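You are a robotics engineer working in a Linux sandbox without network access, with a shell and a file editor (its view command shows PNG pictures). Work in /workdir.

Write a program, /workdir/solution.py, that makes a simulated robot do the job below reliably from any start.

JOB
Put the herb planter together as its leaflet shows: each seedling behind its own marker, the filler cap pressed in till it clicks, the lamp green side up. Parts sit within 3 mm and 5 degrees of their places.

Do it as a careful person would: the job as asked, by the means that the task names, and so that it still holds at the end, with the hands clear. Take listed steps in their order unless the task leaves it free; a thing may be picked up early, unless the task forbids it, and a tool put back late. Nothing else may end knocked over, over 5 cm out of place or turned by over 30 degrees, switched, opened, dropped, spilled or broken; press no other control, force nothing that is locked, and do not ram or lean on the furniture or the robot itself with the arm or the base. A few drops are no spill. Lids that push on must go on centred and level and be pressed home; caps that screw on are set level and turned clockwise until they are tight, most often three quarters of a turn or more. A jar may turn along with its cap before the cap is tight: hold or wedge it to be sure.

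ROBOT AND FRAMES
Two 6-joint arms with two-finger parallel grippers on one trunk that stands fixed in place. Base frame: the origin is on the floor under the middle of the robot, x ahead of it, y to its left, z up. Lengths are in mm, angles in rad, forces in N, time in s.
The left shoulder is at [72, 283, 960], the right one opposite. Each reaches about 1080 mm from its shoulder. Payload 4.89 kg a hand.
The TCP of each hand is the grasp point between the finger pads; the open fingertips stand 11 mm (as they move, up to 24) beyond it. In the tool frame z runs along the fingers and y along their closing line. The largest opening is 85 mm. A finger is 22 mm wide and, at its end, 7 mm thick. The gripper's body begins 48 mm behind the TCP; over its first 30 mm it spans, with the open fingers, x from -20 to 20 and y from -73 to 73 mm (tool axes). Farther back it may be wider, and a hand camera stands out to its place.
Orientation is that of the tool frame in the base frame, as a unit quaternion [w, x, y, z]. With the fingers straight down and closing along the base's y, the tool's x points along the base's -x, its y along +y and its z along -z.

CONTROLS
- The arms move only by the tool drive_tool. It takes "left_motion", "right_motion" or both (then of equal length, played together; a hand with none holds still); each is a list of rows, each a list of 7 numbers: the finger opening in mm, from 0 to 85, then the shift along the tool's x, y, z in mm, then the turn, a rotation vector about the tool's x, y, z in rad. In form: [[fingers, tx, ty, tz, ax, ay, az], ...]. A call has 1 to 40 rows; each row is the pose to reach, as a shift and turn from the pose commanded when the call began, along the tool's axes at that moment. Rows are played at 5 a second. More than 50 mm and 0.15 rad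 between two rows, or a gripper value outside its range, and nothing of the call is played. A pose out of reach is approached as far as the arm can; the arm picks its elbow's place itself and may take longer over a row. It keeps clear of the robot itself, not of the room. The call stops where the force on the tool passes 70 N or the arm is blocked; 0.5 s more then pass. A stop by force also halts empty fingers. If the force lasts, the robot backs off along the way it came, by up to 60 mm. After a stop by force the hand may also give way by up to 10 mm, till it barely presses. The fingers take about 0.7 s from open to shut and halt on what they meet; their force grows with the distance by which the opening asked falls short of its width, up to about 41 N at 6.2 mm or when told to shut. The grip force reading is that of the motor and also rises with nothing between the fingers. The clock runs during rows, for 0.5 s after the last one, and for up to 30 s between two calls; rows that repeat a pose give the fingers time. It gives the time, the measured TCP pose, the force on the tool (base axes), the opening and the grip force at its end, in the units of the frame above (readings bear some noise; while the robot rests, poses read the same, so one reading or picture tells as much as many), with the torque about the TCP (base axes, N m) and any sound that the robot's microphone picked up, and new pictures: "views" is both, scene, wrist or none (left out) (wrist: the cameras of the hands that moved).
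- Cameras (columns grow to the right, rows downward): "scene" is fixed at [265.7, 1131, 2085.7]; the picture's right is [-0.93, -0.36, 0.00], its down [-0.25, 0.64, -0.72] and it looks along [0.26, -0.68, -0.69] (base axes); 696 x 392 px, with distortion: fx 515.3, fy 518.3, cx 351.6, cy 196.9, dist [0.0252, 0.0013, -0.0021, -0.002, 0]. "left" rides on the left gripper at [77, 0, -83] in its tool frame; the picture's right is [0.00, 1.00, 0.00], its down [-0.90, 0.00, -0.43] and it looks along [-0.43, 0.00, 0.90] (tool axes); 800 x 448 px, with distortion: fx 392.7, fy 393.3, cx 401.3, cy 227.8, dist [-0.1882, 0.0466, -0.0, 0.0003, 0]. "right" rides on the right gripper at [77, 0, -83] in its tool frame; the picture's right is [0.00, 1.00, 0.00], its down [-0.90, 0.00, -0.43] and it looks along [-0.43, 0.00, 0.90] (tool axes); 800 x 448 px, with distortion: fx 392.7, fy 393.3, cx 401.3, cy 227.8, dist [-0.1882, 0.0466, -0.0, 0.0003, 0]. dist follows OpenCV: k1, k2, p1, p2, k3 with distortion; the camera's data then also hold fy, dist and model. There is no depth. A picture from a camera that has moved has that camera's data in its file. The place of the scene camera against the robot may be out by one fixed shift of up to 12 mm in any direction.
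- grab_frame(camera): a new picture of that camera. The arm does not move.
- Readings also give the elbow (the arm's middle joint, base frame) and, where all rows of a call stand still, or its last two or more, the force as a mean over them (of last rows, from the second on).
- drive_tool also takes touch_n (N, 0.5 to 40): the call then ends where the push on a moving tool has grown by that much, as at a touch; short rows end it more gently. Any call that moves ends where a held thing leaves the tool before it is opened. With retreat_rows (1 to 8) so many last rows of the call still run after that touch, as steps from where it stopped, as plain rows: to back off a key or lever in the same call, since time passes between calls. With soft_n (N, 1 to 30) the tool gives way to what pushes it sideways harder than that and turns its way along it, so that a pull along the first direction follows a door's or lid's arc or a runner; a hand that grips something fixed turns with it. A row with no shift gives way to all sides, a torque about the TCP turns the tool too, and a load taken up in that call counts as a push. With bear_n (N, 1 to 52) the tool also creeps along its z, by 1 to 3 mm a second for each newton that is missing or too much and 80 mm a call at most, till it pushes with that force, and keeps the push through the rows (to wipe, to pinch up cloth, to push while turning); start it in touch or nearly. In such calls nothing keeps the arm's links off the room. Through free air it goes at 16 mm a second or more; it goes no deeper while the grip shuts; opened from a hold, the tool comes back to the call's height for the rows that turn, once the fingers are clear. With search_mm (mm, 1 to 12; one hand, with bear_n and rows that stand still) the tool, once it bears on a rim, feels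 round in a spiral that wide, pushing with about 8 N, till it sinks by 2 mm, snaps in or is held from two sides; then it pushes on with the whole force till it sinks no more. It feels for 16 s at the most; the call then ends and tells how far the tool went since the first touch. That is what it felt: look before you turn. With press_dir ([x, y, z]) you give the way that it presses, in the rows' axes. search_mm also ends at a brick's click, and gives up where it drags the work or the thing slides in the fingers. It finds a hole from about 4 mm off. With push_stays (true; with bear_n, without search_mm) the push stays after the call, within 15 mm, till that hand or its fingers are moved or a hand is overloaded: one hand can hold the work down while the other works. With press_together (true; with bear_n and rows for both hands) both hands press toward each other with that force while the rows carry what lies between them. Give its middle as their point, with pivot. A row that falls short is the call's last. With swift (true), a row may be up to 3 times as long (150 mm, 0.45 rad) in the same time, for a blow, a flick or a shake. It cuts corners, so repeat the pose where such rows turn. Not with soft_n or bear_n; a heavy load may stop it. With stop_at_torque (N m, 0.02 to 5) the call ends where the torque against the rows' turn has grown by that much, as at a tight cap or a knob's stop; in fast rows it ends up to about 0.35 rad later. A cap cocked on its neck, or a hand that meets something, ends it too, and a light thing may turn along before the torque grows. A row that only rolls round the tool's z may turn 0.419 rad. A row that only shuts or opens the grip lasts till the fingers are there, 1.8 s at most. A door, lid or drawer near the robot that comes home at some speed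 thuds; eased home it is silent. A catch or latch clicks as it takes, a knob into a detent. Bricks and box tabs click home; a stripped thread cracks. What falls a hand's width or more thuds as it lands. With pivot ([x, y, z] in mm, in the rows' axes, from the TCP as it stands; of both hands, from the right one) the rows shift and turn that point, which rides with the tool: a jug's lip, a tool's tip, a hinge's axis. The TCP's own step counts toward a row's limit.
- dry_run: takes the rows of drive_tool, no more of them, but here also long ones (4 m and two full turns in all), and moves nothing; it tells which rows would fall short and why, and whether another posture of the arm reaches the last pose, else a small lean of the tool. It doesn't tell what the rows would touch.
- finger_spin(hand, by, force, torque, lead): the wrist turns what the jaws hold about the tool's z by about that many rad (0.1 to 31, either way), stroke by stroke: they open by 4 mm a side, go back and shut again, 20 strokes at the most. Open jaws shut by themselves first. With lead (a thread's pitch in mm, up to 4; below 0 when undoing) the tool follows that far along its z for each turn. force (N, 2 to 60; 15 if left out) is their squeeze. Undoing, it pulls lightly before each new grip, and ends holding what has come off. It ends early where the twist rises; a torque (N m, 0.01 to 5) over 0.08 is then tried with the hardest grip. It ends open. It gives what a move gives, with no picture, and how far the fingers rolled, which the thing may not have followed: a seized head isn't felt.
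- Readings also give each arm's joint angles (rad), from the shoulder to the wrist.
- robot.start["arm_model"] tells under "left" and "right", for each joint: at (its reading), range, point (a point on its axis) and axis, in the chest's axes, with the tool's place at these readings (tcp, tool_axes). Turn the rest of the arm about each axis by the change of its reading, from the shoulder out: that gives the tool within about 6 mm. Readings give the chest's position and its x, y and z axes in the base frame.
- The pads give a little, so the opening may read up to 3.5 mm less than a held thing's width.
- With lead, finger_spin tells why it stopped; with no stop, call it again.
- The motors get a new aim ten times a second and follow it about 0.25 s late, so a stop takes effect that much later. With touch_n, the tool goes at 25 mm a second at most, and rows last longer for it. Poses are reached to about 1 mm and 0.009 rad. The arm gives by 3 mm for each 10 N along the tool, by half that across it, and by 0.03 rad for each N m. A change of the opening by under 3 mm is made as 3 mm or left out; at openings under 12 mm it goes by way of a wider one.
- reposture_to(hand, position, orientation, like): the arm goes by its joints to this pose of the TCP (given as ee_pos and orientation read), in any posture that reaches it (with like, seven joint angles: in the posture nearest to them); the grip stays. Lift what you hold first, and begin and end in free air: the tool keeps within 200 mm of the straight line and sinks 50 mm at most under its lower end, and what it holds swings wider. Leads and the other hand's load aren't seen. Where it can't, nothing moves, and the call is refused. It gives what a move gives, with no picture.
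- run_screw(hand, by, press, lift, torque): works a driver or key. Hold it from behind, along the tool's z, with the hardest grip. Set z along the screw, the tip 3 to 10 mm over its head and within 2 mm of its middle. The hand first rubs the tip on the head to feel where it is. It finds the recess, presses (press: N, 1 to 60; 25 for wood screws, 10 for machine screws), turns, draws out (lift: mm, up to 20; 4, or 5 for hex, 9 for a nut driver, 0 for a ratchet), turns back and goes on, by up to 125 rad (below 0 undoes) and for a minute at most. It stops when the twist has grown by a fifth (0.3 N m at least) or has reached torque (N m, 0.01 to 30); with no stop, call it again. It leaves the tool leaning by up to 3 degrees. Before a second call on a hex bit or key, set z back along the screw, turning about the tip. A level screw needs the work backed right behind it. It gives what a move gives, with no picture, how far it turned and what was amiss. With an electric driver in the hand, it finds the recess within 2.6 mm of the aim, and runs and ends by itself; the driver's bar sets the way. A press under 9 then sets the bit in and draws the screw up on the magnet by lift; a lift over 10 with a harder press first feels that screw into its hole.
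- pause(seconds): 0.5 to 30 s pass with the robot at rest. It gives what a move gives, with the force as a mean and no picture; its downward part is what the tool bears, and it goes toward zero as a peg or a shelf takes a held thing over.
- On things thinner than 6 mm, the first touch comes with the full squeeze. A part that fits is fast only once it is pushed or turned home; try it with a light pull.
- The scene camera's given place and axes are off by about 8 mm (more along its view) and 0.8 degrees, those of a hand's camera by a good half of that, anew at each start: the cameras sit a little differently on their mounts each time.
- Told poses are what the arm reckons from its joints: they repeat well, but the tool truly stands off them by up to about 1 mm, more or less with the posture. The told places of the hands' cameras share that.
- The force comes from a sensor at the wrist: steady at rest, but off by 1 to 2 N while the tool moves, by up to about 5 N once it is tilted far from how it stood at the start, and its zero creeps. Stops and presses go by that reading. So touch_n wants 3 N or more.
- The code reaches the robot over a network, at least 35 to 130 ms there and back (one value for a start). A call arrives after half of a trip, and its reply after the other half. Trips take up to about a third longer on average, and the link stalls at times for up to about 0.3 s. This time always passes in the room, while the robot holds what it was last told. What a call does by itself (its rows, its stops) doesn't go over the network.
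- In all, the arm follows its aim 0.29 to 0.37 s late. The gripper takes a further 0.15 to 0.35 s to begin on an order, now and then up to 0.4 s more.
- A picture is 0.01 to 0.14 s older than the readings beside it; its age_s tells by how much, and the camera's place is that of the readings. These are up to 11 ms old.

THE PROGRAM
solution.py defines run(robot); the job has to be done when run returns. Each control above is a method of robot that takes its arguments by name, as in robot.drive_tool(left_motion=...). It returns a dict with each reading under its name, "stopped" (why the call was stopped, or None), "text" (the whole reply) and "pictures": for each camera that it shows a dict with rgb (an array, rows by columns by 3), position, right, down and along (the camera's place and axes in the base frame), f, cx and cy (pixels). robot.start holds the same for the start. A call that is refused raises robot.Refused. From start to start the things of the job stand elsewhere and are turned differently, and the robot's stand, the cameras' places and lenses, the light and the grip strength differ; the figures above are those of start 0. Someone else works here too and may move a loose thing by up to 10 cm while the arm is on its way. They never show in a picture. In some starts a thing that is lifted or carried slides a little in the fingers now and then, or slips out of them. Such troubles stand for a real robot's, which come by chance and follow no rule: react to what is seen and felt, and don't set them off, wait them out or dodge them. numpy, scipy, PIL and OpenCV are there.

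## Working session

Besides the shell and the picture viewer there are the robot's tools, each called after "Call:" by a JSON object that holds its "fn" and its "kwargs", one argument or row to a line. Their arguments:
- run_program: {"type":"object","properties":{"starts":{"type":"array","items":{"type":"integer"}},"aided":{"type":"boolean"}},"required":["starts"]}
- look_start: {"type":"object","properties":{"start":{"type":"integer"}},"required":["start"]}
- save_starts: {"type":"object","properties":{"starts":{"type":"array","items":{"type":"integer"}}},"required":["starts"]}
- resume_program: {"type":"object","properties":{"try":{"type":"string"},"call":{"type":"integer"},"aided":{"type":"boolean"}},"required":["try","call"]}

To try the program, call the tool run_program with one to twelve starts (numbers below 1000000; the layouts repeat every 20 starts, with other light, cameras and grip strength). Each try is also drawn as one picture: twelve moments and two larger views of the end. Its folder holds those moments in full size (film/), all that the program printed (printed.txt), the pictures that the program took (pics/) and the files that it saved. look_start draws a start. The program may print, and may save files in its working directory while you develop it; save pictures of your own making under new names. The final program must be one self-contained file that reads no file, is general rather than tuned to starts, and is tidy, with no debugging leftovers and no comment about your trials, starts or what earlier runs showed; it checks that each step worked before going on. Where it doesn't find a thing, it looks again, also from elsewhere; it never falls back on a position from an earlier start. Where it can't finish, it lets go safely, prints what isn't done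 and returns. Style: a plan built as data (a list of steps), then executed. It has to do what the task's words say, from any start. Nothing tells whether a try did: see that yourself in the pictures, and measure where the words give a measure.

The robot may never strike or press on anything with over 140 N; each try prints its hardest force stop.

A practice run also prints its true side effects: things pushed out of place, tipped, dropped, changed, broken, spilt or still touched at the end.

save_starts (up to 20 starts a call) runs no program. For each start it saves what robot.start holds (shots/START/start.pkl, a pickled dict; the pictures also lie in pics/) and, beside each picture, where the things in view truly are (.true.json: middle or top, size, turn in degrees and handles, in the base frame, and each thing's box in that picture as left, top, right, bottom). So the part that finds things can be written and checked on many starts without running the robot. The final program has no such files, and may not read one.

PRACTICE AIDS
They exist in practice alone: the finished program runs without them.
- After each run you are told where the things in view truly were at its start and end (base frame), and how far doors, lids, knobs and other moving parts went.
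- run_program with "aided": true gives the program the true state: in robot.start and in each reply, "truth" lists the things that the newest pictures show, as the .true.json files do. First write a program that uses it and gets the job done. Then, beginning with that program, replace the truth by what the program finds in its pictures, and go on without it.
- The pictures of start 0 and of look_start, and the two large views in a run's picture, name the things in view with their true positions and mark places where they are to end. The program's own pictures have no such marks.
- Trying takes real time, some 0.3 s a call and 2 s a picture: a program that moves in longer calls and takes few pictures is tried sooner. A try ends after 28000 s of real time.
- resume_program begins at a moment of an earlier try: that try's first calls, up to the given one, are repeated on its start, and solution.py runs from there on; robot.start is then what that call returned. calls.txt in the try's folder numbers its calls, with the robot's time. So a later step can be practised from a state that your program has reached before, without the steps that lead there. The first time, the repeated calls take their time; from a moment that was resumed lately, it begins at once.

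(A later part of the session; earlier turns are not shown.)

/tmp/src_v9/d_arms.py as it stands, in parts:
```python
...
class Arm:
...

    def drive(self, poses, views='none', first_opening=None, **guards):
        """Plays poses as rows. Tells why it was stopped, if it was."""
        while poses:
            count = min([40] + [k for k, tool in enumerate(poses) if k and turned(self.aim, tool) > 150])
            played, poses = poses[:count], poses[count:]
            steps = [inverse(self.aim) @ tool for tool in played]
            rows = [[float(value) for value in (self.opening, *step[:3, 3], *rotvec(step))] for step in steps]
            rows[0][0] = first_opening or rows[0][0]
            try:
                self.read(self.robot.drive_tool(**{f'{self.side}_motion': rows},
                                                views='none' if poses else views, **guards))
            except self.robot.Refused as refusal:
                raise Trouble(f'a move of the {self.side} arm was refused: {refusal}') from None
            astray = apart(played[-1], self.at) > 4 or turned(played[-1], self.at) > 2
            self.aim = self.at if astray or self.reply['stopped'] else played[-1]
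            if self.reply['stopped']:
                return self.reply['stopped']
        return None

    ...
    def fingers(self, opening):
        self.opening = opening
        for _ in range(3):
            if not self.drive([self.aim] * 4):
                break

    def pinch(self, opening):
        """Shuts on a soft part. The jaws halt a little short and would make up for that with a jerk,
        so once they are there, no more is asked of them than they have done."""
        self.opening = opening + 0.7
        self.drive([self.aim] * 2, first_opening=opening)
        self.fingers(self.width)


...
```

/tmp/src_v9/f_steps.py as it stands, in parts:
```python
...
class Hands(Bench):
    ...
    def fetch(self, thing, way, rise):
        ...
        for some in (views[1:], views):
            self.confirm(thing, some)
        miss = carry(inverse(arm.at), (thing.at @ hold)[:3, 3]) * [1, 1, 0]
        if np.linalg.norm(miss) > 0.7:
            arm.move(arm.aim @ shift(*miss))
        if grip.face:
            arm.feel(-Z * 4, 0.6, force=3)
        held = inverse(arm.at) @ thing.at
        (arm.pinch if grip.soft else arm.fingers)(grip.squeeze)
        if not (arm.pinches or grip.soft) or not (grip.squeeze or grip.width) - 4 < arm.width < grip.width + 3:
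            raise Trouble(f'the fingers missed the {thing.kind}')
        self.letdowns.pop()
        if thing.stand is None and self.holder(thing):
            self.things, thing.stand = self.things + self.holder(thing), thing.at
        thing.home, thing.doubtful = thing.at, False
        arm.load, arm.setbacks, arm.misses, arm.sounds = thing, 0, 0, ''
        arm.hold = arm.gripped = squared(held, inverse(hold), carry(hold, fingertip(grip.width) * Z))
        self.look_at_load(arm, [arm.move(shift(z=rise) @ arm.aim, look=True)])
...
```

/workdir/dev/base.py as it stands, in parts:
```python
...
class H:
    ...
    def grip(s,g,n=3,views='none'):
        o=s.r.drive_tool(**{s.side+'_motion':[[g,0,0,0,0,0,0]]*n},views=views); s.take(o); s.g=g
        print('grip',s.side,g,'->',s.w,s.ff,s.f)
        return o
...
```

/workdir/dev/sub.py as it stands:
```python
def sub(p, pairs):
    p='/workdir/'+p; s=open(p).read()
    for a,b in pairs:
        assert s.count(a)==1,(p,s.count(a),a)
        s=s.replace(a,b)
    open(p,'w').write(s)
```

Call:
{"fn": "run_program", "kwargs": {
  "starts": [401,406,102,202],
  "aided": true
}}

```text
start 401: the program ran to its end; ended at 201 s after 146 calls; force stops 0; side effects: none; picture: runs/054_start401/film.png
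truly, at the start (base frame, mm): planter trough middle [790.0, 50.0, 787.0], turned -90.0 degrees; water-level float middle [820.0, -370.0, 811.0], turned -90.0 degrees; planter deck middle [790.0, -205.0, 772.0], turned 0.0 degrees; net cup middle [675.0, 330.0, 785.0], turned -90.0 degrees; sage seedling middle [675.0, 255.0, 814.0], turned -90.0 degrees; sage marker middle [675.0, 410.0, 785.0], turned -90.0 degrees; net cup middle [750.0, 330.0, 785.0], turned -90.0 degrees; dill seedling middle [750.0, 255.0, 812.0], turned -90.0 degrees; dill marker middle [750.0, 410.0, 785.0], turned -90.0 degrees; net cup middle [1014.0, 385.0, 777.0], turned -29.0 degrees; mint seedling middle [825.0, 255.0, 810.0], turned -90.0 degrees; mint marker middle [825.0, 410.0, 785.0], turned -90.0 degrees; lamp post middle [665.0, -370.0, 857.0], turned -90.0 degrees; lamp post middle [735.0, -370.0, 857.0], turned -90.0 degrees; grow lamp middle [790.0, -317.0, 778.0], turned 0.0 degrees; filler cap middle [905.0, -367.0, 767.0], turned 0.0 degrees
truly, at the end (base frame, mm): planter trough middle [790.0, 50.0, 787.0], turned -90.0 degrees; water-level float middle [820.0, -370.0, 811.0], turned -90.0 degrees; planter deck middle [790.0, -205.0, 772.0], turned 0.0 degrees; net cup middle [675.0, 330.0, 785.0], turned -90.0 degrees; sage seedling middle [675.0, 255.0, 814.0], turned -92.0 degrees; sage marker middle [675.0, 410.0, 785.0], turned -90.0 degrees; net cup middle [750.0, 330.0, 785.0], turned -90.0 degrees; dill seedling middle [750.0, 255.0, 812.0], turned -92.0 degrees; dill marker middle [750.0, 410.0, 785.0], turned -90.0 degrees; net cup middle [1014.0, 385.0, 777.0], turned -29.0 degrees; mint seedling middle [825.0, 255.0, 810.0], turned -89.0 degrees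; mint marker middle [825.0, 410.0, 785.0], turned -90.0 degrees; lamp post middle [665.0, -370.0, 857.0], turned -90.0 degrees; lamp post middle [735.0, -370.0, 857.0], turned -90.0 degrees; grow lamp middle [790.0, -317.0, 778.0], turned 0.0 degrees; filler cap middle [905.0, -367.0, 767.0], turned 0.0 degrees

start 406: the program ran to its end; ended at 216 s after 146 calls; force stops 0; side effects: none; picture: runs/054_start406/film.png
truly, at the start (base frame, mm): planter trough middle [790.0, 0.0, 787.0], turned -90.0 degrees; water-level float middle [820.0, -420.0, 811.0], turned -90.0 degrees; planter deck middle [790.0, -255.0, 772.0], turned 0.0 degrees; net cup middle [675.0, 280.0, 785.0], turned -90.0 degrees; sage seedling middle [675.0, 205.0, 814.0], turned -90.0 degrees; sage marker middle [675.0, 360.0, 785.0], turned -90.0 degrees; net cup middle [750.0, 280.0, 785.0], turned -90.0 degrees; dill seedling middle [750.0, 205.0, 812.0], turned -90.0 degrees; dill marker middle [750.0, 360.0, 785.0], turned -90.0 degrees; net cup middle [825.0, 280.0, 785.0], turned -90.0 degrees; mint seedling middle [825.0, 205.0, 810.0], turned -90.0 degrees; mint marker middle [825.0, 360.0, 785.0], turned -90.0 degrees; lamp post middle [665.0, -420.0, 857.0], turned -90.0 degrees; lamp post middle [735.0, -420.0, 857.0], turned -90.0 degrees; grow lamp middle [790.0, -367.0, 778.0], turned 0.0 degrees; filler cap middle [905.0, -417.0, 767.0], turned 0.0 degrees
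truly, at the end (base frame, mm): planter trough middle [790.0, 0.0, 787.0], turned -90.0 degrees; water-level float middle [820.0, -420.0, 811.0], turned -90.0 degrees; planter deck middle [790.0, -255.0, 772.0], turned 0.0 degrees; net cup middle [675.0, 280.0, 785.0], turned -90.0 degrees; sage seedling middle [675.0, 205.0, 814.0], turned -88.0 degrees; sage marker middle [675.0, 360.0, 785.0], turned -90.0 degrees; net cup middle [750.0, 280.0, 785.0], turned -90.0 degrees; dill seedling middle [750.0, 205.0, 812.0], turned -89.0 degrees; dill marker middle [750.0, 360.0, 785.0], turned -90.0 degrees; net cup middle [825.0, 280.0, 785.0], turned -90.0 degrees; mint seedling middle [825.0, 205.0, 810.0], turned -91.0 degrees; mint marker middle [825.0, 360.0, 785.0], turned -90.0 degrees; lamp post middle [665.0, -420.0, 857.0], turned -90.0 degrees; lamp post middle [735.0, -420.0, 857.0], turned -90.0 degrees; grow lamp middle [790.0, -367.0, 778.0], turned 0.0 degrees; filler cap middle [905.0, -417.0, 767.0], turned 0.0 degrees

start 102: the program ran to its end; ended at 194 s after 146 calls; force stops 0; side effects: none; picture: runs/054_start102/film.png
truly, at the start (base frame, mm): planter trough middle [790.0, 50.0, 787.0], turned -90.0 degrees; water-level float middle [820.0, -370.0, 811.0], turned -90.0 degrees; planter deck middle [790.0, -205.0, 772.0], turned 0.0 degrees; net cup middle [675.0, 330.0, 785.0], turned -90.0 degrees; sage seedling middle [675.0, 255.0, 814.0], turned -90.0 degrees; sage marker middle [675.0, 410.0, 785.0], turned -90.0 degrees; net cup middle [750.0, 330.0, 785.0], turned -90.0 degrees; dill seedling middle [750.0, 255.0, 812.0], turned -90.0 degrees; dill marker middle [750.0, 410.0, 785.0], turned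 -90.0 degrees; net cup middle [920.0, 309.0, 777.0], turned -134.0 degrees; mint seedling middle [825.0, 255.0, 810.0], turned -90.0 degrees; mint marker middle [825.0, 410.0, 785.0], turned -90.0 degrees; lamp post middle [665.0, -370.0, 857.0], turned -90.0 degrees; lamp post middle [735.0, -370.0, 857.0], turned -90.0 degrees; grow lamp middle [790.0, -317.0, 778.0], turned 0.0 degrees; filler cap middle [905.0, -367.0, 767.0], turned 0.0 degrees
truly, at the end (base frame, mm): planter trough middle [790.0, 50.0, 787.0], turned -90.0 degrees; water-level float middle [820.0, -370.0, 811.0], turned -90.0 degrees; planter deck middle [790.0, -205.0, 772.0], turned 0.0 degrees; net cup middle [675.0, 330.0, 785.0], turned -90.0 degrees; sage seedling middle [675.0, 254.0, 814.0], turned -90.0 degrees; sage marker middle [675.0, 410.0, 785.0], turned -90.0 degrees; net cup middle [750.0, 330.0, 785.0], turned -90.0 degrees; dill seedling middle [750.0, 255.0, 812.0], turned -90.0 degrees; dill marker middle [750.0, 410.0, 785.0], turned -90.0 degrees; net cup middle [920.0, 309.0, 777.0], turned -134.0 degrees; mint seedling middle [825.0, 255.0, 810.0], turned -92.0 degrees; mint marker middle [825.0, 410.0, 785.0], turned -90.0 degrees; lamp post middle [665.0, -370.0, 857.0], turned -90.0 degrees; lamp post middle [735.0, -370.0, 857.0], turned -90.0 degrees; grow lamp middle [790.0, -317.0, 778.0], turned 0.0 degrees; filler cap middle [905.0, -367.0, 767.0], turned 0.0 degrees

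start 202: the program ran to its end; ended at 208 s after 146 calls; force stops 0; side effects: none; picture: runs/054_start202/film.png
truly, at the start (base frame, mm): planter trough middle [790.0, 50.0, 787.0], turned -90.0 degrees; water-level float middle [820.0, -370.0, 811.0], turned -90.0 degrees; planter deck middle [790.0, -205.0, 772.0], turned 0.0 degrees; net cup middle [675.0, 330.0, 785.0], turned -90.0 degrees; sage seedling middle [675.0, 255.0, 814.0], turned -90.0 degrees; sage marker middle [675.0, 410.0, 785.0], turned -90.0 degrees; net cup middle [750.0, 330.0, 785.0], turned -90.0 degrees; dill seedling middle [750.0, 255.0, 812.0], turned -90.0 degrees; dill marker middle [750.0, 410.0, 785.0], turned -90.0 degrees; net cup middle [920.0, 309.0, 777.0], turned -134.0 degrees; mint seedling middle [825.0, 255.0, 810.0], turned -90.0 degrees; mint marker middle [825.0, 410.0, 785.0], turned -90.0 degrees; lamp post middle [665.0, -370.0, 857.0], turned -90.0 degrees; lamp post middle [735.0, -370.0, 857.0], turned -90.0 degrees; grow lamp middle [790.0, -317.0, 778.0], turned 0.0 degrees; filler cap middle [905.0, -367.0, 767.0], turned 0.0 degrees
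truly, at the end (base frame, mm): planter trough middle [790.0, 50.0, 787.0], turned -90.0 degrees; water-level float middle [820.0, -370.0, 811.0], turned -90.0 degrees; planter deck middle [790.0, -205.0, 772.0], turned 0.0 degrees; net cup middle [675.0, 330.0, 785.0], turned -90.0 degrees; sage seedling middle [675.0, 255.0, 814.0], turned -90.0 degrees; sage marker middle [675.0, 410.0, 785.0], turned -90.0 degrees; net cup middle [750.0, 330.0, 785.0], turned -90.0 degrees; dill seedling middle [750.0, 255.0, 812.0], turned -90.0 degrees; dill marker middle [750.0, 410.0, 785.0], turned -90.0 degrees; net cup middle [920.0, 309.0, 777.0], turned -134.0 degrees; mint seedling middle [825.0, 255.0, 810.0], turned -91.0 degrees; mint marker middle [825.0, 410.0, 785.0], turned -90.0 degrees; lamp post middle [665.0, -370.0, 857.0], turned -90.0 degrees; lamp post middle [735.0, -370.0, 857.0], turned -90.0 degrees; grow lamp middle [790.0, -317.0, 778.0], turned 0.0 degrees; filler cap middle [905.0, -367.0, 767.0], turned 0.0 degrees
```

```bash
cd /workdir && for s in 401 406 102 202; do echo $s; cat runs/054_start$s/trace.txt; done
```

```text
401
0 34.3/0.7 1.5:31.6/2.1 31.6/2.3 | 34.3/0.2 1.3:32.0/2.0 32.0/2.1 | 34.7/1.1 1.5:31.6/2.3 31.6/1.8 | 34.7/0.2 1.5:32.3/1.9 32.3/2.1 | 34.3/0.6 1.5:32.0/2.3 32.0/2.5 | 34.7/0.1 1.9:32.3/0.0! 32.3/0.0 | 34.3/0.1 1.7:31.6/0.5 31.6/0.7 | 34.3/0.1 1.1:32.0/0.7 32.0/0.1 | 34.7/0.1 1.1:32.0/1.0 32.0/0.6 | 34.7/0.1 1.7:32.0/0.5 32.0/0.7 | 34.0/0.1 1.7:31.3/0.8 31.3/0.6 |
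1 34.3/0.7 1.5:31.3/3.2 31.3/2.8 | 34.3/0.7 1.3:31.3/3.1 31.3/2.9 | 34.7/0.1 1.3:31.6/1.9 31.6/2.0 | 34.7/0.7 1.5:31.6/2.0 31.6/2.1 | 34.3/0.3 1.5:31.3/2.4 31.3/2.9 | 34.3/0.6 1.5:31.3/2.7 31.3/2.6 | 34.0/0.2 1.3:31.3/2.8 31.3/3.0 | 34.7/0.7 1.3:31.6/2.5 31.6/2.1 | 34.7/0.5 1.9:31.6/2.5 31.6/2.4 | 34.3/0.9 1.5:31.3/3.1 31.3/2.6 | 34.3/0.3 1.3:31.3/2.6 31.3/2.7 |
2 34.7/0.2 1.5:32.0/2.2 32.0/2.8 | 34.7/0.3 1.5:32.3/1.3 32.3/1.9 | 35.4/0.1 1.1:32.6/1.4 32.6/1.3 | 34.7/0.5 1.5:32.3/1.6 32.3/1.9 | 35.4/0.0 1.1:32.6/1.8 32.6/1.2 | 34.7/0.1 1.3:32.3/2.1 32.3/1.7 | 35.4/0.0 1.1:32.3/0.9 32.6/1.7 | 34.7/0.8 1.9:32.3/1.8 32.3/1.5 | 34.7/0.5 1.7:31.6/2.8 31.6/1.9 | 34.3/0.4 1.5:31.6/2.8 31.6/2.8 | 35.4/0.0 1.1:32.6/0.9 32.6/1.4 |
406
0 34.3/0.8 1.6:31.3/2.4 31.3/2.3 | 34.0/0.8 1.7:31.6/0.1! 32.0/1.0 | 34.7/0.1 1.9:32.0/0.6 32.0/0.4 | 34.0/0.0 1.8:31.3/0.7 31.3/0.8 | 34.0/0.0 1.2:31.3/0.0 31.3/0.3 | 34.3/0.1 1.9:31.6/0.5 31.6/0.4 | 34.3/0.1 1.2:31.6/0.1 31.6/0.8 | 34.3/0.1 1.8:31.6/0.5 31.6/0.5 | 34.7/0.0 1.9:32.0/0.1 32.0/0.4 | 34.7/0.0 1.9:32.0/0.4 32.0/1.2 | 34.0/0.0 1.9:31.3/0.7 31.3/1.4 |
1 34.3/0.7 1.4:31.3/2.0 31.3/2.4 | 34.7/0.9 1.6:31.6/1.9 31.6/1.3 | 34.3/0.5 1.3:31.3/2.3 31.3/2.3 | 34.7/0.5 1.9:31.6/1.7 31.6/1.7 | 34.7/0.9 1.6:31.3/2.2 31.3/2.2 | 34.3/0.5 1.6:30.9/1.6 30.9/2.1 | 34.7/0.3 1.5:31.6/1.9 31.6/2.1 | 34.3/0.5 1.6:31.3/2.1 31.3/2.5 | 34.7/0.7 1.6:31.6/1.5 31.6/2.1 | 34.3/0.6 1.6:31.3/1.7 31.3/1.6 | 34.3/0.3 1.4:30.9/1.8 30.9/2.3 |
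2 34.7/0.1 1.6:31.6/2.0 31.6/2.2 | 34.3/0.7 1.6:31.3/2.5 31.3/2.1 | 34.7/0.0 1.6:31.6/1.7 31.6/2.4 | 34.3/0.6 1.6:31.3/1.9 31.3/2.7 | 34.7/0.1 1.2:32.0/1.2 32.0/1.4 | 34.7/0.2 1.8:32.0/0.1! 32.0/1.0 | 35.4/0.1 1.9:32.3/0.9 32.3/0.4 | 35.4/0.2 1.2:32.3/0.0 32.3/0.8 | 34.3/0.0 1.2:31.6/0.3 31.6/0.4 | 34.3/0.0 1.2:31.6/0.7 31.6/0.4 | 34.7/0.1 1.9:32.0/0.1 32.0/0.7 |
102
0 34.3/0.1 1.3:31.8/0.6 31.8/1.7 | 34.6/0.3 1.2:32.5/0.7 32.5/1.5 | 34.3/0.5 1.5:31.8/1.8 31.8/2.2 | 34.6/0.2 1.4:32.5/1.0 32.5/1.2 | 34.3/0.3 1.5:31.8/1.0 31.8/1.4 | 34.6/0.2 1.2:32.5/1.7 32.5/1.0 | 34.3/0.7 1.5:31.8/1.6 31.8/1.1 | 34.6/0.5 1.5:32.5/1.2 32.5/1.3 | 34.3/0.4 1.3:31.8/1.3 31.8/1.8 | 34.6/0.1 1.5:32.5/1.2 32.5/1.0 | 34.3/0.6 1.5:31.8/1.6 31.8/1.9 |
1 34.6/0.1 1.5:32.5/1.1 32.5/1.8 | 34.3/0.1 1.3:31.8/2.1 31.8/1.0 | 34.6/0.1 1.3:32.5/1.0 32.5/1.3 | 34.3/0.3 1.5:31.8/1.1 31.8/1.9 | 34.6/0.0 1.3:32.5/0.9 32.5/1.1 | 34.3/0.1 1.2:31.8/1.8 31.8/1.5 | 34.6/0.4 1.5:32.5/0.9 32.5/0.7 | 34.3/0.4 1.5:31.8/1.2 31.8/1.1 | 34.6/0.4 1.4:32.5/1.1 32.5/1.6 | 34.3/0.4 1.4:31.8/1.2 31.8/1.8 | 34.6/0.0 1.2:32.5/1.4 32.5/1.2 |
2 34.3/0.2 1.4:31.8/1.5 31.8/1.4 | 34.6/0.2 1.5:32.5/1.4 32.5/1.3 | 34.3/1.0 1.4:31.8/1.4 31.8/2.0 | 34.6/0.4 1.4:32.5/1.1 32.5/1.0 | 34.3/0.6 1.2:31.8/1.9 31.8/1.8 | 34.6/0.5 1.5:32.5/1.6 32.5/1.7 | 34.3/0.4 1.3:31.8/1.4 31.8/1.8 | 34.6/0.8 1.5:32.5/2.0 32.5/0.9 | 34.3/0.1 1.5:31.8/1.3 31.8/1.7 | 34.6/0.3 1.4:32.5/1.6 32.5/0.9 | 34.3/0.6 1.4:31.8/1.6 31.8/1.7 |
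202
0 34.8/0.4 1.8:33.2/0.5! 33.2/0.5 | 34.4/0.7 1.5:32.0/1.5 32.0/1.3 | 34.4/0.6 1.4:32.0/1.5 32.0/1.6 | 34.8/0.0 1.5:32.4/1.4 32.4/0.7 | 34.8/0.2 1.6:32.4/0.9 32.4/1.2 | 34.4/0.9 1.3:32.4/1.6 32.4/1.4 | 34.4/0.4 1.5:32.0/1.7 32.0/1.2 | 34.4/0.7 1.5:32.0/1.4 32.0/1.1 | 34.8/1.0 1.7:32.4/0.9 32.4/1.2 | 34.8/0.2 1.6:32.4/1.6 32.4/1.2 | 34.4/0.6 1.5:32.0/1.2 32.4/1.0 |
1 34.4/0.9 1.6:32.0/1.2 32.0/1.2 | 34.8/0.3 1.3:32.4/1.5 32.4/1.3 | 34.8/1.1 1.5:32.4/1.0 32.4/1.3 | 34.4/0.3 1.5:32.4/0.6 32.4/1.4 | 34.4/0.3 1.5:32.0/1.3 32.0/1.0 | 34.8/0.0 1.1:32.4/1.2 32.8/1.0 | 34.8/0.4 1.8:32.4/0.5 32.4/0.9 | 34.4/0.7 1.9:32.4/1.0 32.4/0.9 | 34.4/0.6 1.4:32.0/1.2 32.0/1.8 | 34.4/0.6 1.5:32.0/1.3 32.0/1.2 | 34.8/0.5 1.5:32.4/1.4 32.4/0.9 |
2 34.8/0.6 1.5:32.4/0.9 32.4/1.3 | 34.4/0.4 1.6:32.0/1.2 32.4/0.9 | 35.2/0.0 1.8:32.8/1.1 32.8/1.3 | 34.8/0.9 1.5:32.4/0.8 32.4/0.6 | 34.8/0.5 1.6:32.8/0.9! 32.8/1.1 | 34.8/0.5 1.6:32.4/1.6 32.4/0.8 | 34.4/0.6 1.5:32.0/1.0 32.0/1.2 | 35.2/0.0 1.8:32.8/0.7 32.8/1.0 | 34.8/0.1 1.5:32.4/1.0 32.4/1.1 | 34.4/0.3 1.4:32.4/1.7 32.4/1.4 | 35.2/0.1 1.7:32.8/1.3 32.8/0.9 |
```

```bash
cd /workdir && PYTHONPATH=dev python3 - <<'EOF'
from sub import sub
sub('src/d_arms.py', [('''    def pinch(self, opening):
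        """Shuts on a soft part. The jaws halt a little short and would make up for that with a jerk,
        so once they are there, no more is asked of them than they have done."""
        self.opening = opening + 0.7
        self.drive([self.aim] * 2, first_opening=opening)
        self.fingers(self.width)
''', '''    def pinch(self, width):
        """Shuts on a soft part. Jaws that halt on it short of the opening asked make up for that with a
        jerk. So they come up to it first, and go on by a small change, which is made a little larger."""
        self.fingers(width)
        for _ in range(2):
            self.fingers(self.width - 2.4)
            if np.mean([self.robot.pause(seconds=0.5)[f'{self.side}_finger_force'] for _ in range(4)]) > 0.55:
                break
'''),
("views='none', first_opening=None, **guards", "views='none', **guards"),
("            rows[0][0] = first_opening or rows[0][0]\n", "")])
sub('src/f_steps.py', [("        (arm.pinch if grip.soft else arm.fingers)(grip.squeeze)\n", "        if grip.soft:\n            arm.pinch(grip.width)\n        else:\n            arm.fingers(grip.squeeze)\n")])
EOF
grep -n "pause\|finger_force" dev/mock.py dev/hooks.py; for s in 402 406 410 416 403 413 417 401; do echo "== $s"; cat runs/046_start$s/printed.txt | cut -c1-170 | uniq -c; done
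```

```text
dev/mock.py:74:            o.update({a+'_orientation':[w,x,y,z],a+'_ee_pos':at[:3,3].round(1),a+'_grip_width':s.w[a],a+'_contact_force':0,a+'_finger_force':2*bool(s.held[a])})
dev/hooks.py:50:                trace('  call', _state['calls'], side, opts, o[side + '_ee_pos'], 'F', o[side + '_contact_force'], 'w', kw[side + '_motion'][0][0], o[side + '_grip_width'], o[side + '_finger_force'],
== 402
      1 deck onto the trough: the right arm was stopped: the held thing left the tool (dev)
      1 deck onto the trough: the deck has left the right hand
      1 sage marker: the left arm was stopped: the held thing left the tool (dev)
      1 sage marker: the sage marker has left the left hand
      1 sage marker: the fingers missed the sage marker
      1 sage marker: the sage marker is not where it was
      1 sage marker: the hand met something on its way to the sage marker
      1 sage marker: the fingers missed the sage marker
      3 mint marker: the mint marker is not where it was
      1 right post: the right arm was stopped: the held thing left the tool (dev)
      1 right post: the post has left the right hand
      1 dev stop
== 406
      1 sage seedling: the sage seedling has left the left hand
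      1 sage seedling: the left arm was stopped: the held thing left the tool (dev)
      2 sage seedling: the sage seedling has left the left hand
      1 sage seedling: the sage seedling has left the right hand
      1 mint marker: the left arm was stopped: the held thing left the tool (dev)
      1 mint marker: the mint marker has left the left hand
      2 mint marker: the mint marker did not go in
      1 mint marker: the mint marker does not sit right
      2 mint marker: the mint marker is not where it was
      1 filler cap into its hole: the right arm was stopped: the held thing left the tool (dev)
      1 filler cap into its hole: the cap has left the right hand
      1 dev stop
== 410
      1 dill seedling: the left arm was stopped: the held thing left the tool (dev)
      1 dill seedling: the dill seedling has left the left hand
      1 dill seedling: the dill seedling has slid in the fingers
      1 dill marker: the left arm was stopped: the held thing left the tool (dev)
      1 dill marker: the dill marker has left the left hand
      1 dill marker: the fingers missed the dill marker
      1 dill marker: the deck is not where it was
      6 dill marker: the dill marker cannot be brought to its seat as it is held
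      1 dill marker: the fingers missed the dill marker
      1 dev stop
== 416
      1 dill seedling: the left arm was stopped: the held thing left the tool (dev)
      1 dill seedling: the dill seedling has left the left hand
      1 sage marker: the left arm was stopped in row 11 (left hand): the held thing left the tool; the commanded pose is now the measured one
      1 sage marker: the sage marker has left the left hand
      1 dill marker: the left arm was stopped: the held thing left the tool (dev)
      1 dill marker: the dill marker has left the left hand
      1 lamp, green side up: the right arm was stopped: the held thing left the tool (dev)
      1 lamp, green side up: the lamp has left the right hand
      1 dev stop
== 403
      1 float into its tube: the right arm was stopped: the held thing left the tool (dev)
      1 float into its tube: the float has left the right hand
      1 net cup for the sage: the cup is not where it was
      1 dill marker: the left arm was stopped: the held thing left the tool (dev)
      1 dill marker: the dill marker has left the left hand
      1 dill marker: the dill marker is not where it was
      9 dill marker: there is no way to grip the dill marker
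      1 Not done: dill marker; mint marker; filler cap into its hole; filler cap pressed till it clicks; left post; right post; lamp, green side up; last look at the planter
== 413
      1 dill seedling: the left arm was stopped: the held thing left the tool (dev)
      1 dill seedling: the dill seedling has left the left hand
      1 dill marker: the left arm was stopped: the held thing left the tool (dev)
      1 dill marker: the dill marker has left the left hand
      6 dill marker: there is no way to grip the dill marker
      1 dev stop
== 417
      1 mint seedling: the left arm was stopped: the held thing left the tool (dev)
      1 mint seedling: the mint seedling has left the left hand
      1 sage marker: the left arm was stopped: the held thing left the tool (dev)
      1 sage marker: the sage marker has left the left hand
      1 right post: the right arm was stopped: the held thing left the tool (dev)
      1 right post: the post has left the right hand
     10 right post: there is no way to grip the post
      1 Not done: right post; lamp, green side up; last look at the planter
== 401
      1 net cup for the sage: the cup is not where it was
      1 sage seedling: the sage seedling has left the left hand
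      1 sage seedling: the left arm was stopped: the held thing left the tool (dev)
      1 sage seedling: the sage seedling has left the left hand
      7 sage seedling: no sage seedling is to be seen
      1 dev stop
```

```bash
cd /workdir && cat dev/hooks.py; cat src/b_shapes.py | sed -n 95,328p
```

```text
# ======== dev hooks
import pickle, time, base64, builtins, traceback
np.set_printoptions(precision=2, suppress=True, linewidth=200)
_trace = open(globals().get('TRACE', 'trace.txt'), 'w'); _t0 = time.process_time()
_SAVE = not globals().get('MOCK')
_views = []; _state = {'calls': 0, 't': 0}
def trace(*a):
    builtins.print('%6.1f %4.0f' % (time.process_time() - _t0, _state['t']), *a, file=_trace); _trace.flush()
def print(*a):
    trace('PRINT', *a); builtins.print(*a)
_vi = View.__init__
def _view_init(self, picture, arm):
    _vi(self, picture, arm); self.n = len(_views); _views.append(1)
    if _SAVE:
        picture = dict(picture); picture['rgb'] = cv2.imencode('.png', np.ascontiguousarray(picture['rgb']))[1]
        rec = dict(picture=picture, side=arm.side, at=arm.at, width=arm.width, mount=arm.mount, balance=arm.balance, truth=_state.get('last'),
                   things=[(t.kind, t.at) for t in _state['bench'].things], load=(arm.load.kind, arm.hold) if arm.load else None)
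        pickle.dump(rec, open('view%03d.pkl' % self.n, 'wb'))
    trace('view', self.n, arm.side, arm.at[:3, 3], 'call', _state['calls'])
View.__init__ = _view_init
_fit = fit; _fits = []
def fit(views, kind, guess, freedom, things=(), reach=3.0, frame=None, calibrate=False):
    f = _fit(views, kind, guess, freedom, things, reach, frame, calibrate)
    _fits.append(dict(views=[v.n for v in views], kind=kind, guess=guess, freedom=freedom, things=[(t.kind, t.at) for t in things], reach=reach, frame=frame, at=f.at, mount=views[0].arm.mount))
    if (good(f) or not _state.get('searching')) and freedom not in [s[2] for s in SLIDES]:
        trace('  fit#%d' % (len(_fits) - 1), kind, [v.n for v in views], f.at[:3, 3], 'd', f.at[:3, 3] - guess[:3, 3], np.degrees(rotvec(f.at @ inverse(guess))), 'e%.2f c%.2f n%d' % (f.edges, f.colours, f.count), 'HAND' * (freedom == IN_HAND))
    return f
class _Stop(Exception): pass
class _Spy:
    def __init__(self, robot): self._r = robot; self.start = robot.start; self.Refused = robot.Refused
    def __getattr__(self, name):
        f = getattr(self._r, name)
        def call(**kw):
            key = 'left_motion' if 'left_motion' in kw else 'right_motion'
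            dropping = name == 'drive_tool' and _state.get('drop') is not None and len(kw[key]) > 8
            if dropping:
                k = max(1, int(_state.pop('drop') * len(kw[key]))); kw[key] = [list(r) for r in kw[key][:k + 3]]
                for r in kw[key][k:]: r[0] = _state['wide']
            if _state['t'] - _state.setdefault('t0', self.start.get('time_s', 0)) > globals().get('LIMIT', 1e9): raise _Stop
            o = f(**kw)
            if dropping:
                o['stopped'] = 'stopped: the held thing left the tool (dev)'; trace('DROPPED at', o[key[:-6] + 'ee_pos'])
            _state['calls'] += 1; _state['t'] = o.get('time_s', _state['t'])
            if 'truth' in o: _state['last'] = o['truth']
            extra = {k: v for k, v in o.items() if not k.startswith(('left_', 'right_', 'chest', 'stopped in')) and k not in ('pictures', 'truth', 'text', 'time_s') and 'joints allow' not in k and v is not None}
            opts = {k: v for k, v in kw.items() if 'motion' not in k and k not in ('views', 'press_dir')}
            side = 'left' if 'left_motion' in kw else 'right'
            if name == 'drive_tool' and (extra or opts or np.allclose(np.array(kw[side + '_motion'])[:, 1:], 0, atol=1e-6)):
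                trace('  call', _state['calls'], side, opts, o[side + '_ee_pos'], 'F', o[side + '_contact_force'], 'w', kw[side + '_motion'][0][0], o[side + '_grip_width'], o[side + '_finger_force'],
                      {k: 'TOUCH' if touched(str(v)) else str(v)[:260] for k, v in extra.items()} or '')
            return o
        return call
_run = run
def run(robot):
    try:
        _run(_Spy(robot))
    except _Stop:
        print('dev stop')
    except Exception:
        trace(traceback.format_exc()); raise
    finally:
        trace('end')
        if _SAVE: pickle.dump(_fits, open('fits.pkl', 'wb'))
def _wrap(cls, name, before=None, after=None):
    old = getattr(cls, name)
    def new(self, *a, **k):
        if before: before(self, *a, **k)
        out = old(self, *a, **k)
        if after: after(out, self, *a, **k)
        return out
    setattr(cls, name, new)
def _off(out, self, poses, *a, **k):
    last = poses[-1]
    if not out and 'bear_n' not in k and (apart(last, self.at) > 2 or turned(last, self.at) > 0.9):
        trace('  OFF call', _state['calls'], self.side, 'aim', last[:3, 3], 'off', self.at[:3, 3] - last[:3, 3], np.degrees(rotvec(self.at @ inverse(last))))
_wrap(Arm, 'drive', after=_off)
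_wrap(Bench, 'sightings', lambda *a: _state.update(searching=True), lambda out, self, thing, views, region, effort, least: (_state.update(searching=False), effort > 1 and trace('  searched', thing.kind, effort, len(out))))
_wrap(Bench, 'calibrate', after=lambda out, self, arm, kind: trace('CAL', arm.side, self.all(kind)[0].at[:3, 3], 'mount', arm.mount[:3, 3], np.degrees(rotvec(arm.mount))))
_wrap(Bench, 'lose', lambda self, thing: trace('LOSE', thing.kind, thing.at[:3, 3]))
_wrap(Job, 'hunt', lambda self, thing: trace('HUNT', thing.kind, thing.at[:3, 3]), lambda out, self, thing: trace('HUNTED', thing.kind, thing.at[:3, 3], thing.at[:3, 2], [t.kind for t in self.missing]))
def _slid(out, self, arm, views):
    if arm.gripped is not _state['gripped']:
        m = arm.gripped @ inverse(_state['gripped']); trace('  SLIDE', arm.load.kind, carry(m, (0, 0, 12)) - (0, 0, 12), np.degrees(rotvec(m)))
_wrap(Hands, 'look_at_load', lambda self, arm, views: _state.update(gripped=arm.gripped), _slid)
_wrap(Hands, 'put_back', lambda self, arm: trace('PUTBACK', arm.load.kind))
_wrap(Hands, 'detour', after=lambda out, self, thing, *a: trace('DETOUR', thing.kind, out[0].cost, out[1] and (out[1].at[:3, 3], out[1].at[:3, 2])))
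_wrap(Hands, 'fetch', lambda self, thing, way, rise: trace('FETCH', thing.kind, thing.at[:3, 3], way.arm.side, 'cost %.1f' % way.cost, way.grip[:4], 'tilt %.0f' % angle(way.tool[:3, 2], -thing.at[:3, 2]), 'slack %.0f roll %.0f' % way.arm.posture(way.tool)[:2]))
_wrap(Hands, 'lower', after=lambda out, self, arm, goal, berth, early: trace('LOWERED', arm.load.kind, 'left %.1f early %.1f' % (out, early), 'side', (arm.at - goal)[:2, 3], 'tool', goal[:3, 2], 'roll %.0f' % arm.posture(goal).roll))
def _dump(job):
    arms = [dict(mount=a.mount, balance=a.balance, calibrated=a.calibrated, opening=a.opening, aim=a.aim, sounds=a.sounds) for a in job.arms]
    every = job.things + job.missing
    things = [({k: v for k, v in vars(t).items() if k != 'shape'}, t in job.things) for t in every]
    done = {s.title: every.index(t) if t else None for s, t in job.done.items()}
    pickle.dump(dict(arms=arms, things=things, table=job.table, region=job.region, done=done), open('state%03d.pkl' % _state['calls'], 'wb'))
def _step(self, step):
    if _SAVE and not any(a.load or a.grip for a in self.arms): _dump(self)
    trace('STATE', _state['calls'], step.title)
    if globals().get('STOP', '#') in step.title: raise _Stop
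_wrap(Job, 'carry_out', _step)
def _arm_drop(self, arm, step):
    if 'rng' not in _state:
        _state['rng'] = np.random.default_rng(int(abs(arm.robot.start['left_ee_pos'][0]) * 10) + globals().get('SEED', 0)); _state['seen'] = set()
        _state['drops'] = {**globals().get('DROPS', {}), **{str(_state['rng'].choice(group)): 'any' for group in globals().get('PICK', [])}}; trace('DROPS', _state['drops'])
    drops = _state['drops']
    if step in _state['seen']: return
    _state['seen'].add(step)
    spec = next((v for k, v in drops.items() if k in step.title), None)
    if spec is not None:
        _state['drop'], _state['wide'] = _state['rng'].uniform(0.05, 0.95) if spec == 'any' else spec, min(85.0, arm.width + 12.0)
_wrap(Job, 'line_up', _arm_drop)
_NAMES = {'planter trough': 'trough', 'water-level float': 'float', 'planter deck': 'deck', 'net cup': 'cup', 'lamp post': 'post', 'grow lamp': 'lamp', 'filler cap': 'cap'}
def _truth(out, self, thing):
    for t in _state.get('last') or []:
        if _NAMES.get(t['name'], t['name']) == thing.kind: trace('  TRUTH', thing.kind, t['centre'], 'tilt', t.get('tilt'), 'yaw', t.get('yaw'), 'mine', thing.middle, '%.0f' % angle(thing.at[:3, 2], Z))
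_wrap(Job, 'hunt', after=_truth)
def _init(out, self, *a):
    _state['bench'] = self
    if 'RESUME' not in globals(): return
    _state['calls'], blob = RESUME
    d = pickle.loads(base64.b64decode(blob)); self.table = d['table']; self.region = d.get('region', WORKSPACE)
    for arm, v in zip(self.arms, d['arms']): vars(arm).update(v)
    every, self.missing = [], []
    for v, known in d['things']:
        t = Thing(v['kind']); vars(t).update(v); every.append(t); (self.things if known else self.missing).append(t)
    self.done = {s: None if d['done'][s.title] is None else every[d['done'][s.title]] for s in PLAN if s.title in d['done']}
_wrap(Job, '__init__', after=_init)
        cosine = (radius + taper * (eye[2] - z)) / max(np.hypot(*eye[:2]), 1e-6)
        for way in (-1, 1):
            around = np.arctan2(eye[1], eye[0]) + way * np.arccos(np.clip(cosine, -1, 1))
            out = np.c_[np.cos(around), np.sin(around), 0 * z]
            rows.append(np.column_stack([out * radius[:, None] + z[:, None] * Z,
                                         unit(Z + out * taper[:, None]), out,
                                         abs(cosine) < 0.95, 0 * z]))
        rows = np.vstack(rows)
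        rows = rows[rows[:, 9] > 0]
        return rows[:, :3], rows[:, 3:6], rows[:, 6:9], rows[:, 9], rows[:, 10]


BOARD = 8.0
CUP_PITCH, CUP_ROW, SLOT_ROW, POST_SPAN = 72.0, 12.0, -40.0, 131.0
FLOAT_AT, CAP_AT = (-120.0, -32.0), (121.0, -31.0)


def trough_shape():
    shape = Shape(75, [0])
    shape.rim(oblong(0, 0, 300.2, 119.9, 16, 9), -0.9, weight=0, fall=1)
    shape.rim(hole(oblong(0, 0, 290.5, 110.3, 16, 12)), -0.9, weight=0, fall=1)
    for side in (-1, 1):
        shape.rim(hole(circle(side * POST_SPAN, CUP_ROW, 7.2, 20)), -0.7, weight=0, fall=1)
        shape.rim(circle(side * POST_SPAN, CUP_ROW, 12.8, 16), -0.7, weight=0, fall=1)
        shape.rod(12.5, 0, -75, x=side * POST_SPAN, y=CUP_ROW)
        shape.block(300, 4, 0, -75, y=side * 58)
        shape.block(4, 120, 0, -75, x=side * 148)
    shape.rim(hole(circle(*FLOAT_AT, 14.15, 24)), -35.5, weight=0, fall=1)
    shape.rim(circle(*FLOAT_AT, 17.7, 24), -35.5, weight=0, fall=1)
    shape.rod(17.5, -35.5, -75, x=FLOAT_AT[0], y=FLOAT_AT[1])
    shape.block(300, 120, -70, -75)
    shape.colour('pale', oblong(0, 0, 270, 90, 0, 40)[0], Z)
    return shape


def deck_shape():
    shape = Shape(16, [14])
    outline = oblong(0, 0, 300, 120, 16, 8)
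    shape.rim(outline, 0, weight=0)
    shape.rim(outline, -10, face=-Z, weight=0)
    holes = [circle(*FLOAT_AT, 8.27, 14), circle(*CAP_AT, 13.77, 20)]
    holes += [circle(side * POST_SPAN, CUP_ROW, 7.9, 14) for side in (-1, 1)]
    for column in (-CUP_PITCH, 0, CUP_PITCH):
        holes += [circle(column, CUP_ROW, 23.58, 28), oblong(column, SLOT_ROW, 12.76, 4.76, 0.8, 1.8)]
    for outline in holes:
        shape.rim(hole(outline), 0, fall=1)
    shape.block(300, 120, 0, -10, corner=14)
    shape.block(290, 110, -10, -16)
    shape.colour('wood', oblong(0, 0, 280, 105, 0, 35)[0], Z)
    return shape


def lamp_shape():
    shape = Shape(16, [20], half_turn=True)
    outline = oblong(0, 0, 292, 36, 13, 7)
    shape.rim(outline, 0, weight=0, fall=1)
    shape.rim(outline, -16, face=-Z, weight=0)
    shape.paint(oblong(0, 0, 160.6, 21.6, 0, 3), 0, face=Z, fall=-1)
    for side in (-1, 1):
        shape.rim(hole(circle(side * POST_SPAN, 0, 5.1, 14)), 0, fall=1)
    shape.block(292, 36, 0, -16, corner=13)
    shape.colour('green', oblong(0, 0, 140, 10, 0, 20)[0], Z)
    return shape


def float_shape():
    shape = Shape(106, [BOARD, 0], socket=10, lies=(94,), rounded=True)
    shape.rod(3, 0, -5, 6)
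    shape.rod(6, -5, -68, step=3)
    shape.rod(6, -68, -75, 13)
    shape.rod(13, -75, -106, step=3)
    shape.rim(circle(0, 0, 3, 8), 0, weight=0)
    shape.paint(circle(0, 0, 6, 12), -68)
    shape.rim(circle(0, 0, 13, 20), -75, weight=0.3)
    shape.rim(circle(0, 0, 13, 20), -105, face=-Z, weight=0)
    points, normals = circle(0, 0, 4, 5)
    for z in (-15, -30, -45, -60):
        shape.colour('orange', points + z * Z, normals)
    shape.colour('pale', 2.5 * points - 82 * Z, normals)
    return shape


def post_shape():
    shape = Shape(199, [BOARD], socket=26, lies=(90,), rounded=True)
    shape.rod(2, 0, -5, 4.4)
    shape.rod(4.4, -5, -19, step=3)
    shape.rod(7, -19, -199, step=4)
    shape.rim(circle(0, 0, 7, 14), -19)
    shape.rim(circle(0, 0, 7, 40), -197, face=-Z, weight=0)
    return shape


def cup_shape():
    shape = Shape(55, [BOARD, 0], socket=8, lies=(77, 180), rounded=True)
    shape.rod(28, 0, -10, step=3.3)
    shape.rod(22.7, -10, -55, 17.5, step=5)
    shape.rim(circle(0, 0, 28, 36), 0)
    shape.rim(hole(circle(0, 0, 20.5, 30)), 0, weight=0.7)
    shape.rim(circle(0, 0, 28, 36), -10, face=-Z, weight=0)
    shape.rim(circle(0, 0, 17.5, 20), -55, face=-Z, weight=0.3)
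    points, normals = circle(0, 0, 27, 12)
    shape.colour('slate', points - 5 * Z, normals)
    shape.colour('slate', points * 0.9, Z)
    return shape


def seedling_shape(band):
    shape = Shape(68, [BOARD, 0], socket=14, lies=(85,), rounded=True)
    shape.rod(17.5, 0, -22, step=2.5)
    shape.rod(17, -22, -68, 13, step=6)
    shape.rod(20, 42, 8, 9)
    shape.leafy = True
    shape.rim(circle(0, 0, 17.5, 30), 0, weight=1)
    shape.paint(circle(0, 0, 17.5, 30), -22)
    points, normals = circle(0, 0, 17.5, 16)
    for z in (-5, -17):
        shape.colour(band, points + z * Z, normals)
    return shape


def marker_shape(tint):
    shape = Shape(50, [10], socket=22, lies=(90,), edgewise=(55, 90, 180), half_turn=True)
    shape.block(38, 3, 0, -26)
    shape.block(12, 3, -26, -44)
    shape.block(4, 3, -44, -50)
    points, normals = oblong(0, 0, 38, 3, 0.4, 0.7)
    kept = (normals[:, 0] != 0) | (np.arange(len(points)) % 3 == 0)
    shape.rim((points[kept], normals[kept]), 0, weight=0.3)
    kept &= abs(points[:, 0]) > 7
    shape.rim((points[kept], normals[kept]), -26, face=-Z, weight=0)
    shape.corners(38, 3, np.arange(-2, -25, -2.5))
    shape.corners(12, 3, np.arange(-28, -44, -2))
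    shape.rim(oblong(0, 0, 4, 3, 0.4, 0.5), -50, face=-Z, weight=0)
    for side in (-1, 1):
        shape.colour(tint, [[x, 1.5 * side, z] for x in (-14, -5, 5, 14) for z in (-4, -22)], side * Y)
    shape.colour(tint, [[x, 0, 0] for x in (-14, -5, 5, 14)], Z)
    return shape


def cap_shape():
    shape = Shape(19, [BOARD, 0], socket=6, lies=(180, 90), rounded=True)
    shape.rod(16, 0, -2, 18)
    shape.rod(18, -2, -12.5, step=3)
    shape.rod(13.5, -12.5, -19)
    shape.rim(circle(0, 0, 16, 36), 0)
    shape.rim(circle(0, 0, 18, 36), -12.5, face=-Z, weight=0)
    shape.colour('blue', circle(0, 0, 12, 8)[0], Z)
    shape.colour('blue', circle(0, 0, 16, 8)[0] - 12.5 * Z, -Z)
    points, normals = circle(0, 0, 18, 8)
    shape.colour('blue', points - 7 * Z, normals)
    return shape


def leaflet_shape():
    """The standing leaflet, from the middle of its lower edge; it leans back along y."""
    shape = Shape(0, [0])
    lean = turn(X, 60)
    points, normals = oblong(0, 155, 425, 310, 0, 14)
    face, out = lean[:3, 2], normals @ lean[:3, :3].T
    shape.crease(carry(lean, points), np.cross(face, out), face, face, out, 1, 0)
    for z in range(0, 270, 30):
        shape.block(425, 200 - 0.58 * z, z + 30, z, y=100 + 0.29 * z)
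    shape.colour('pale', carry(lean, oblong(0, 155, 410, 295, 0, 50)[0]), face)
    return shape


def holder_shape():
    """What a part stands in on its board."""
    shape = Shape(30, [], rounded=True)
    shape.rod(19, 0, -30)
    return shape


HERBS = {'sage': 'purple', 'dill': 'yellow', 'mint': 'red'}
SHAPES = {'trough': trough_shape(), 'deck': deck_shape(), 'lamp': lamp_shape(),
          'float': float_shape(), 'post': post_shape(), 'cup': cup_shape(), 'cap': cap_shape(),
          'leaflet': leaflet_shape(), 'holder': holder_shape(),
          **{f'{herb} seedling': seedling_shape(tint) for herb, tint in HERBS.items()},
          **{f'{herb} marker': marker_shape(tint) for herb, tint in HERBS.items()}}


class Thing:
    """A part on the table: what it is and where it was last seen."""

    def __init__(self, kind, at=None):
        self.kind, self.shape, self.at = kind, SHAPES[kind], at
        self.family = kind.split()[-1]
        self.home = None       # where it was last picked up
        self.stand = None      # where it stood in its holder
        self.fitted = False    # it is a part of the planter now
        self.doubtful = False  # it has to be looked for before anything else is done

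    def distance(self, points, within=0, opaque=False):
        return self.shape.distance(carry(inverse(self.at), points), within, opaque)

    @property
    def middle(self):
        return self.at[:3, 3] - self.at[:3, 2] * self.shape.height / 2

    @property
    def skin(self):
        return carry(self.at, self.shape.skin)


# ---------------------------------------------------------------- the hand

DOWN = pose(np.diag([-1.0, 1.0, -1.0]))
LENS = shift(76.8, 0, -83) @ turn(Y, -25.48) @ turn(Z, 90)
HAND_BODY = [((-20, -38, -78), (20, 38, -48)), ((-38, -40, -150), (38, 40, -78)),
             ((55, -24, -128), (103, 24, -74)), ((-58, -24, -110), (-28, 24, -74))]


def fingertip(opening):
    """How far the fingertips stand beyond the TCP."""
    return np.sqrt(57 ** 2 - (opening / 2 - 5.3) ** 2) - 32.3


def finger_boxes(opening):
    """Both fingers as boxes, the pads and their backs first."""
    tip, inner = fingertip(opening), opening / 2
    one = [((-11, inner, tip - 38), (11, inner + 7, tip)),
           ((-7.5, inner + 7, tip - 38), (7.5, inner + 13, tip - 7)),
           ((-14, inner + 4, tip - 58), (14, inner + 24, tip - 38)),
           ((-18, inner * 0.8 + 4, tip - 72), (18, inner * 0.8 + 37, tip - 54)),
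           ((-18, 8, -80), (18, inner * 0.4 + 58, tip - 70))]
    return [box for a, b in one for box in ((a, b), ((a[0], -b[1], a[2]), (b[0], -a[1], b[2])))]


@lru_cache(maxsize=None)
def hand_points(opening):
    """Points on the pads, on the fingers' links and on the hand's body."""
    boxes = finger_boxes(opening)
    return [np.vstack([box_points(*box, step) for box in group])
            for group, step in ((boxes[:4], 7.5), (boxes[4:], 14), (HAND_BODY, 16))]
```

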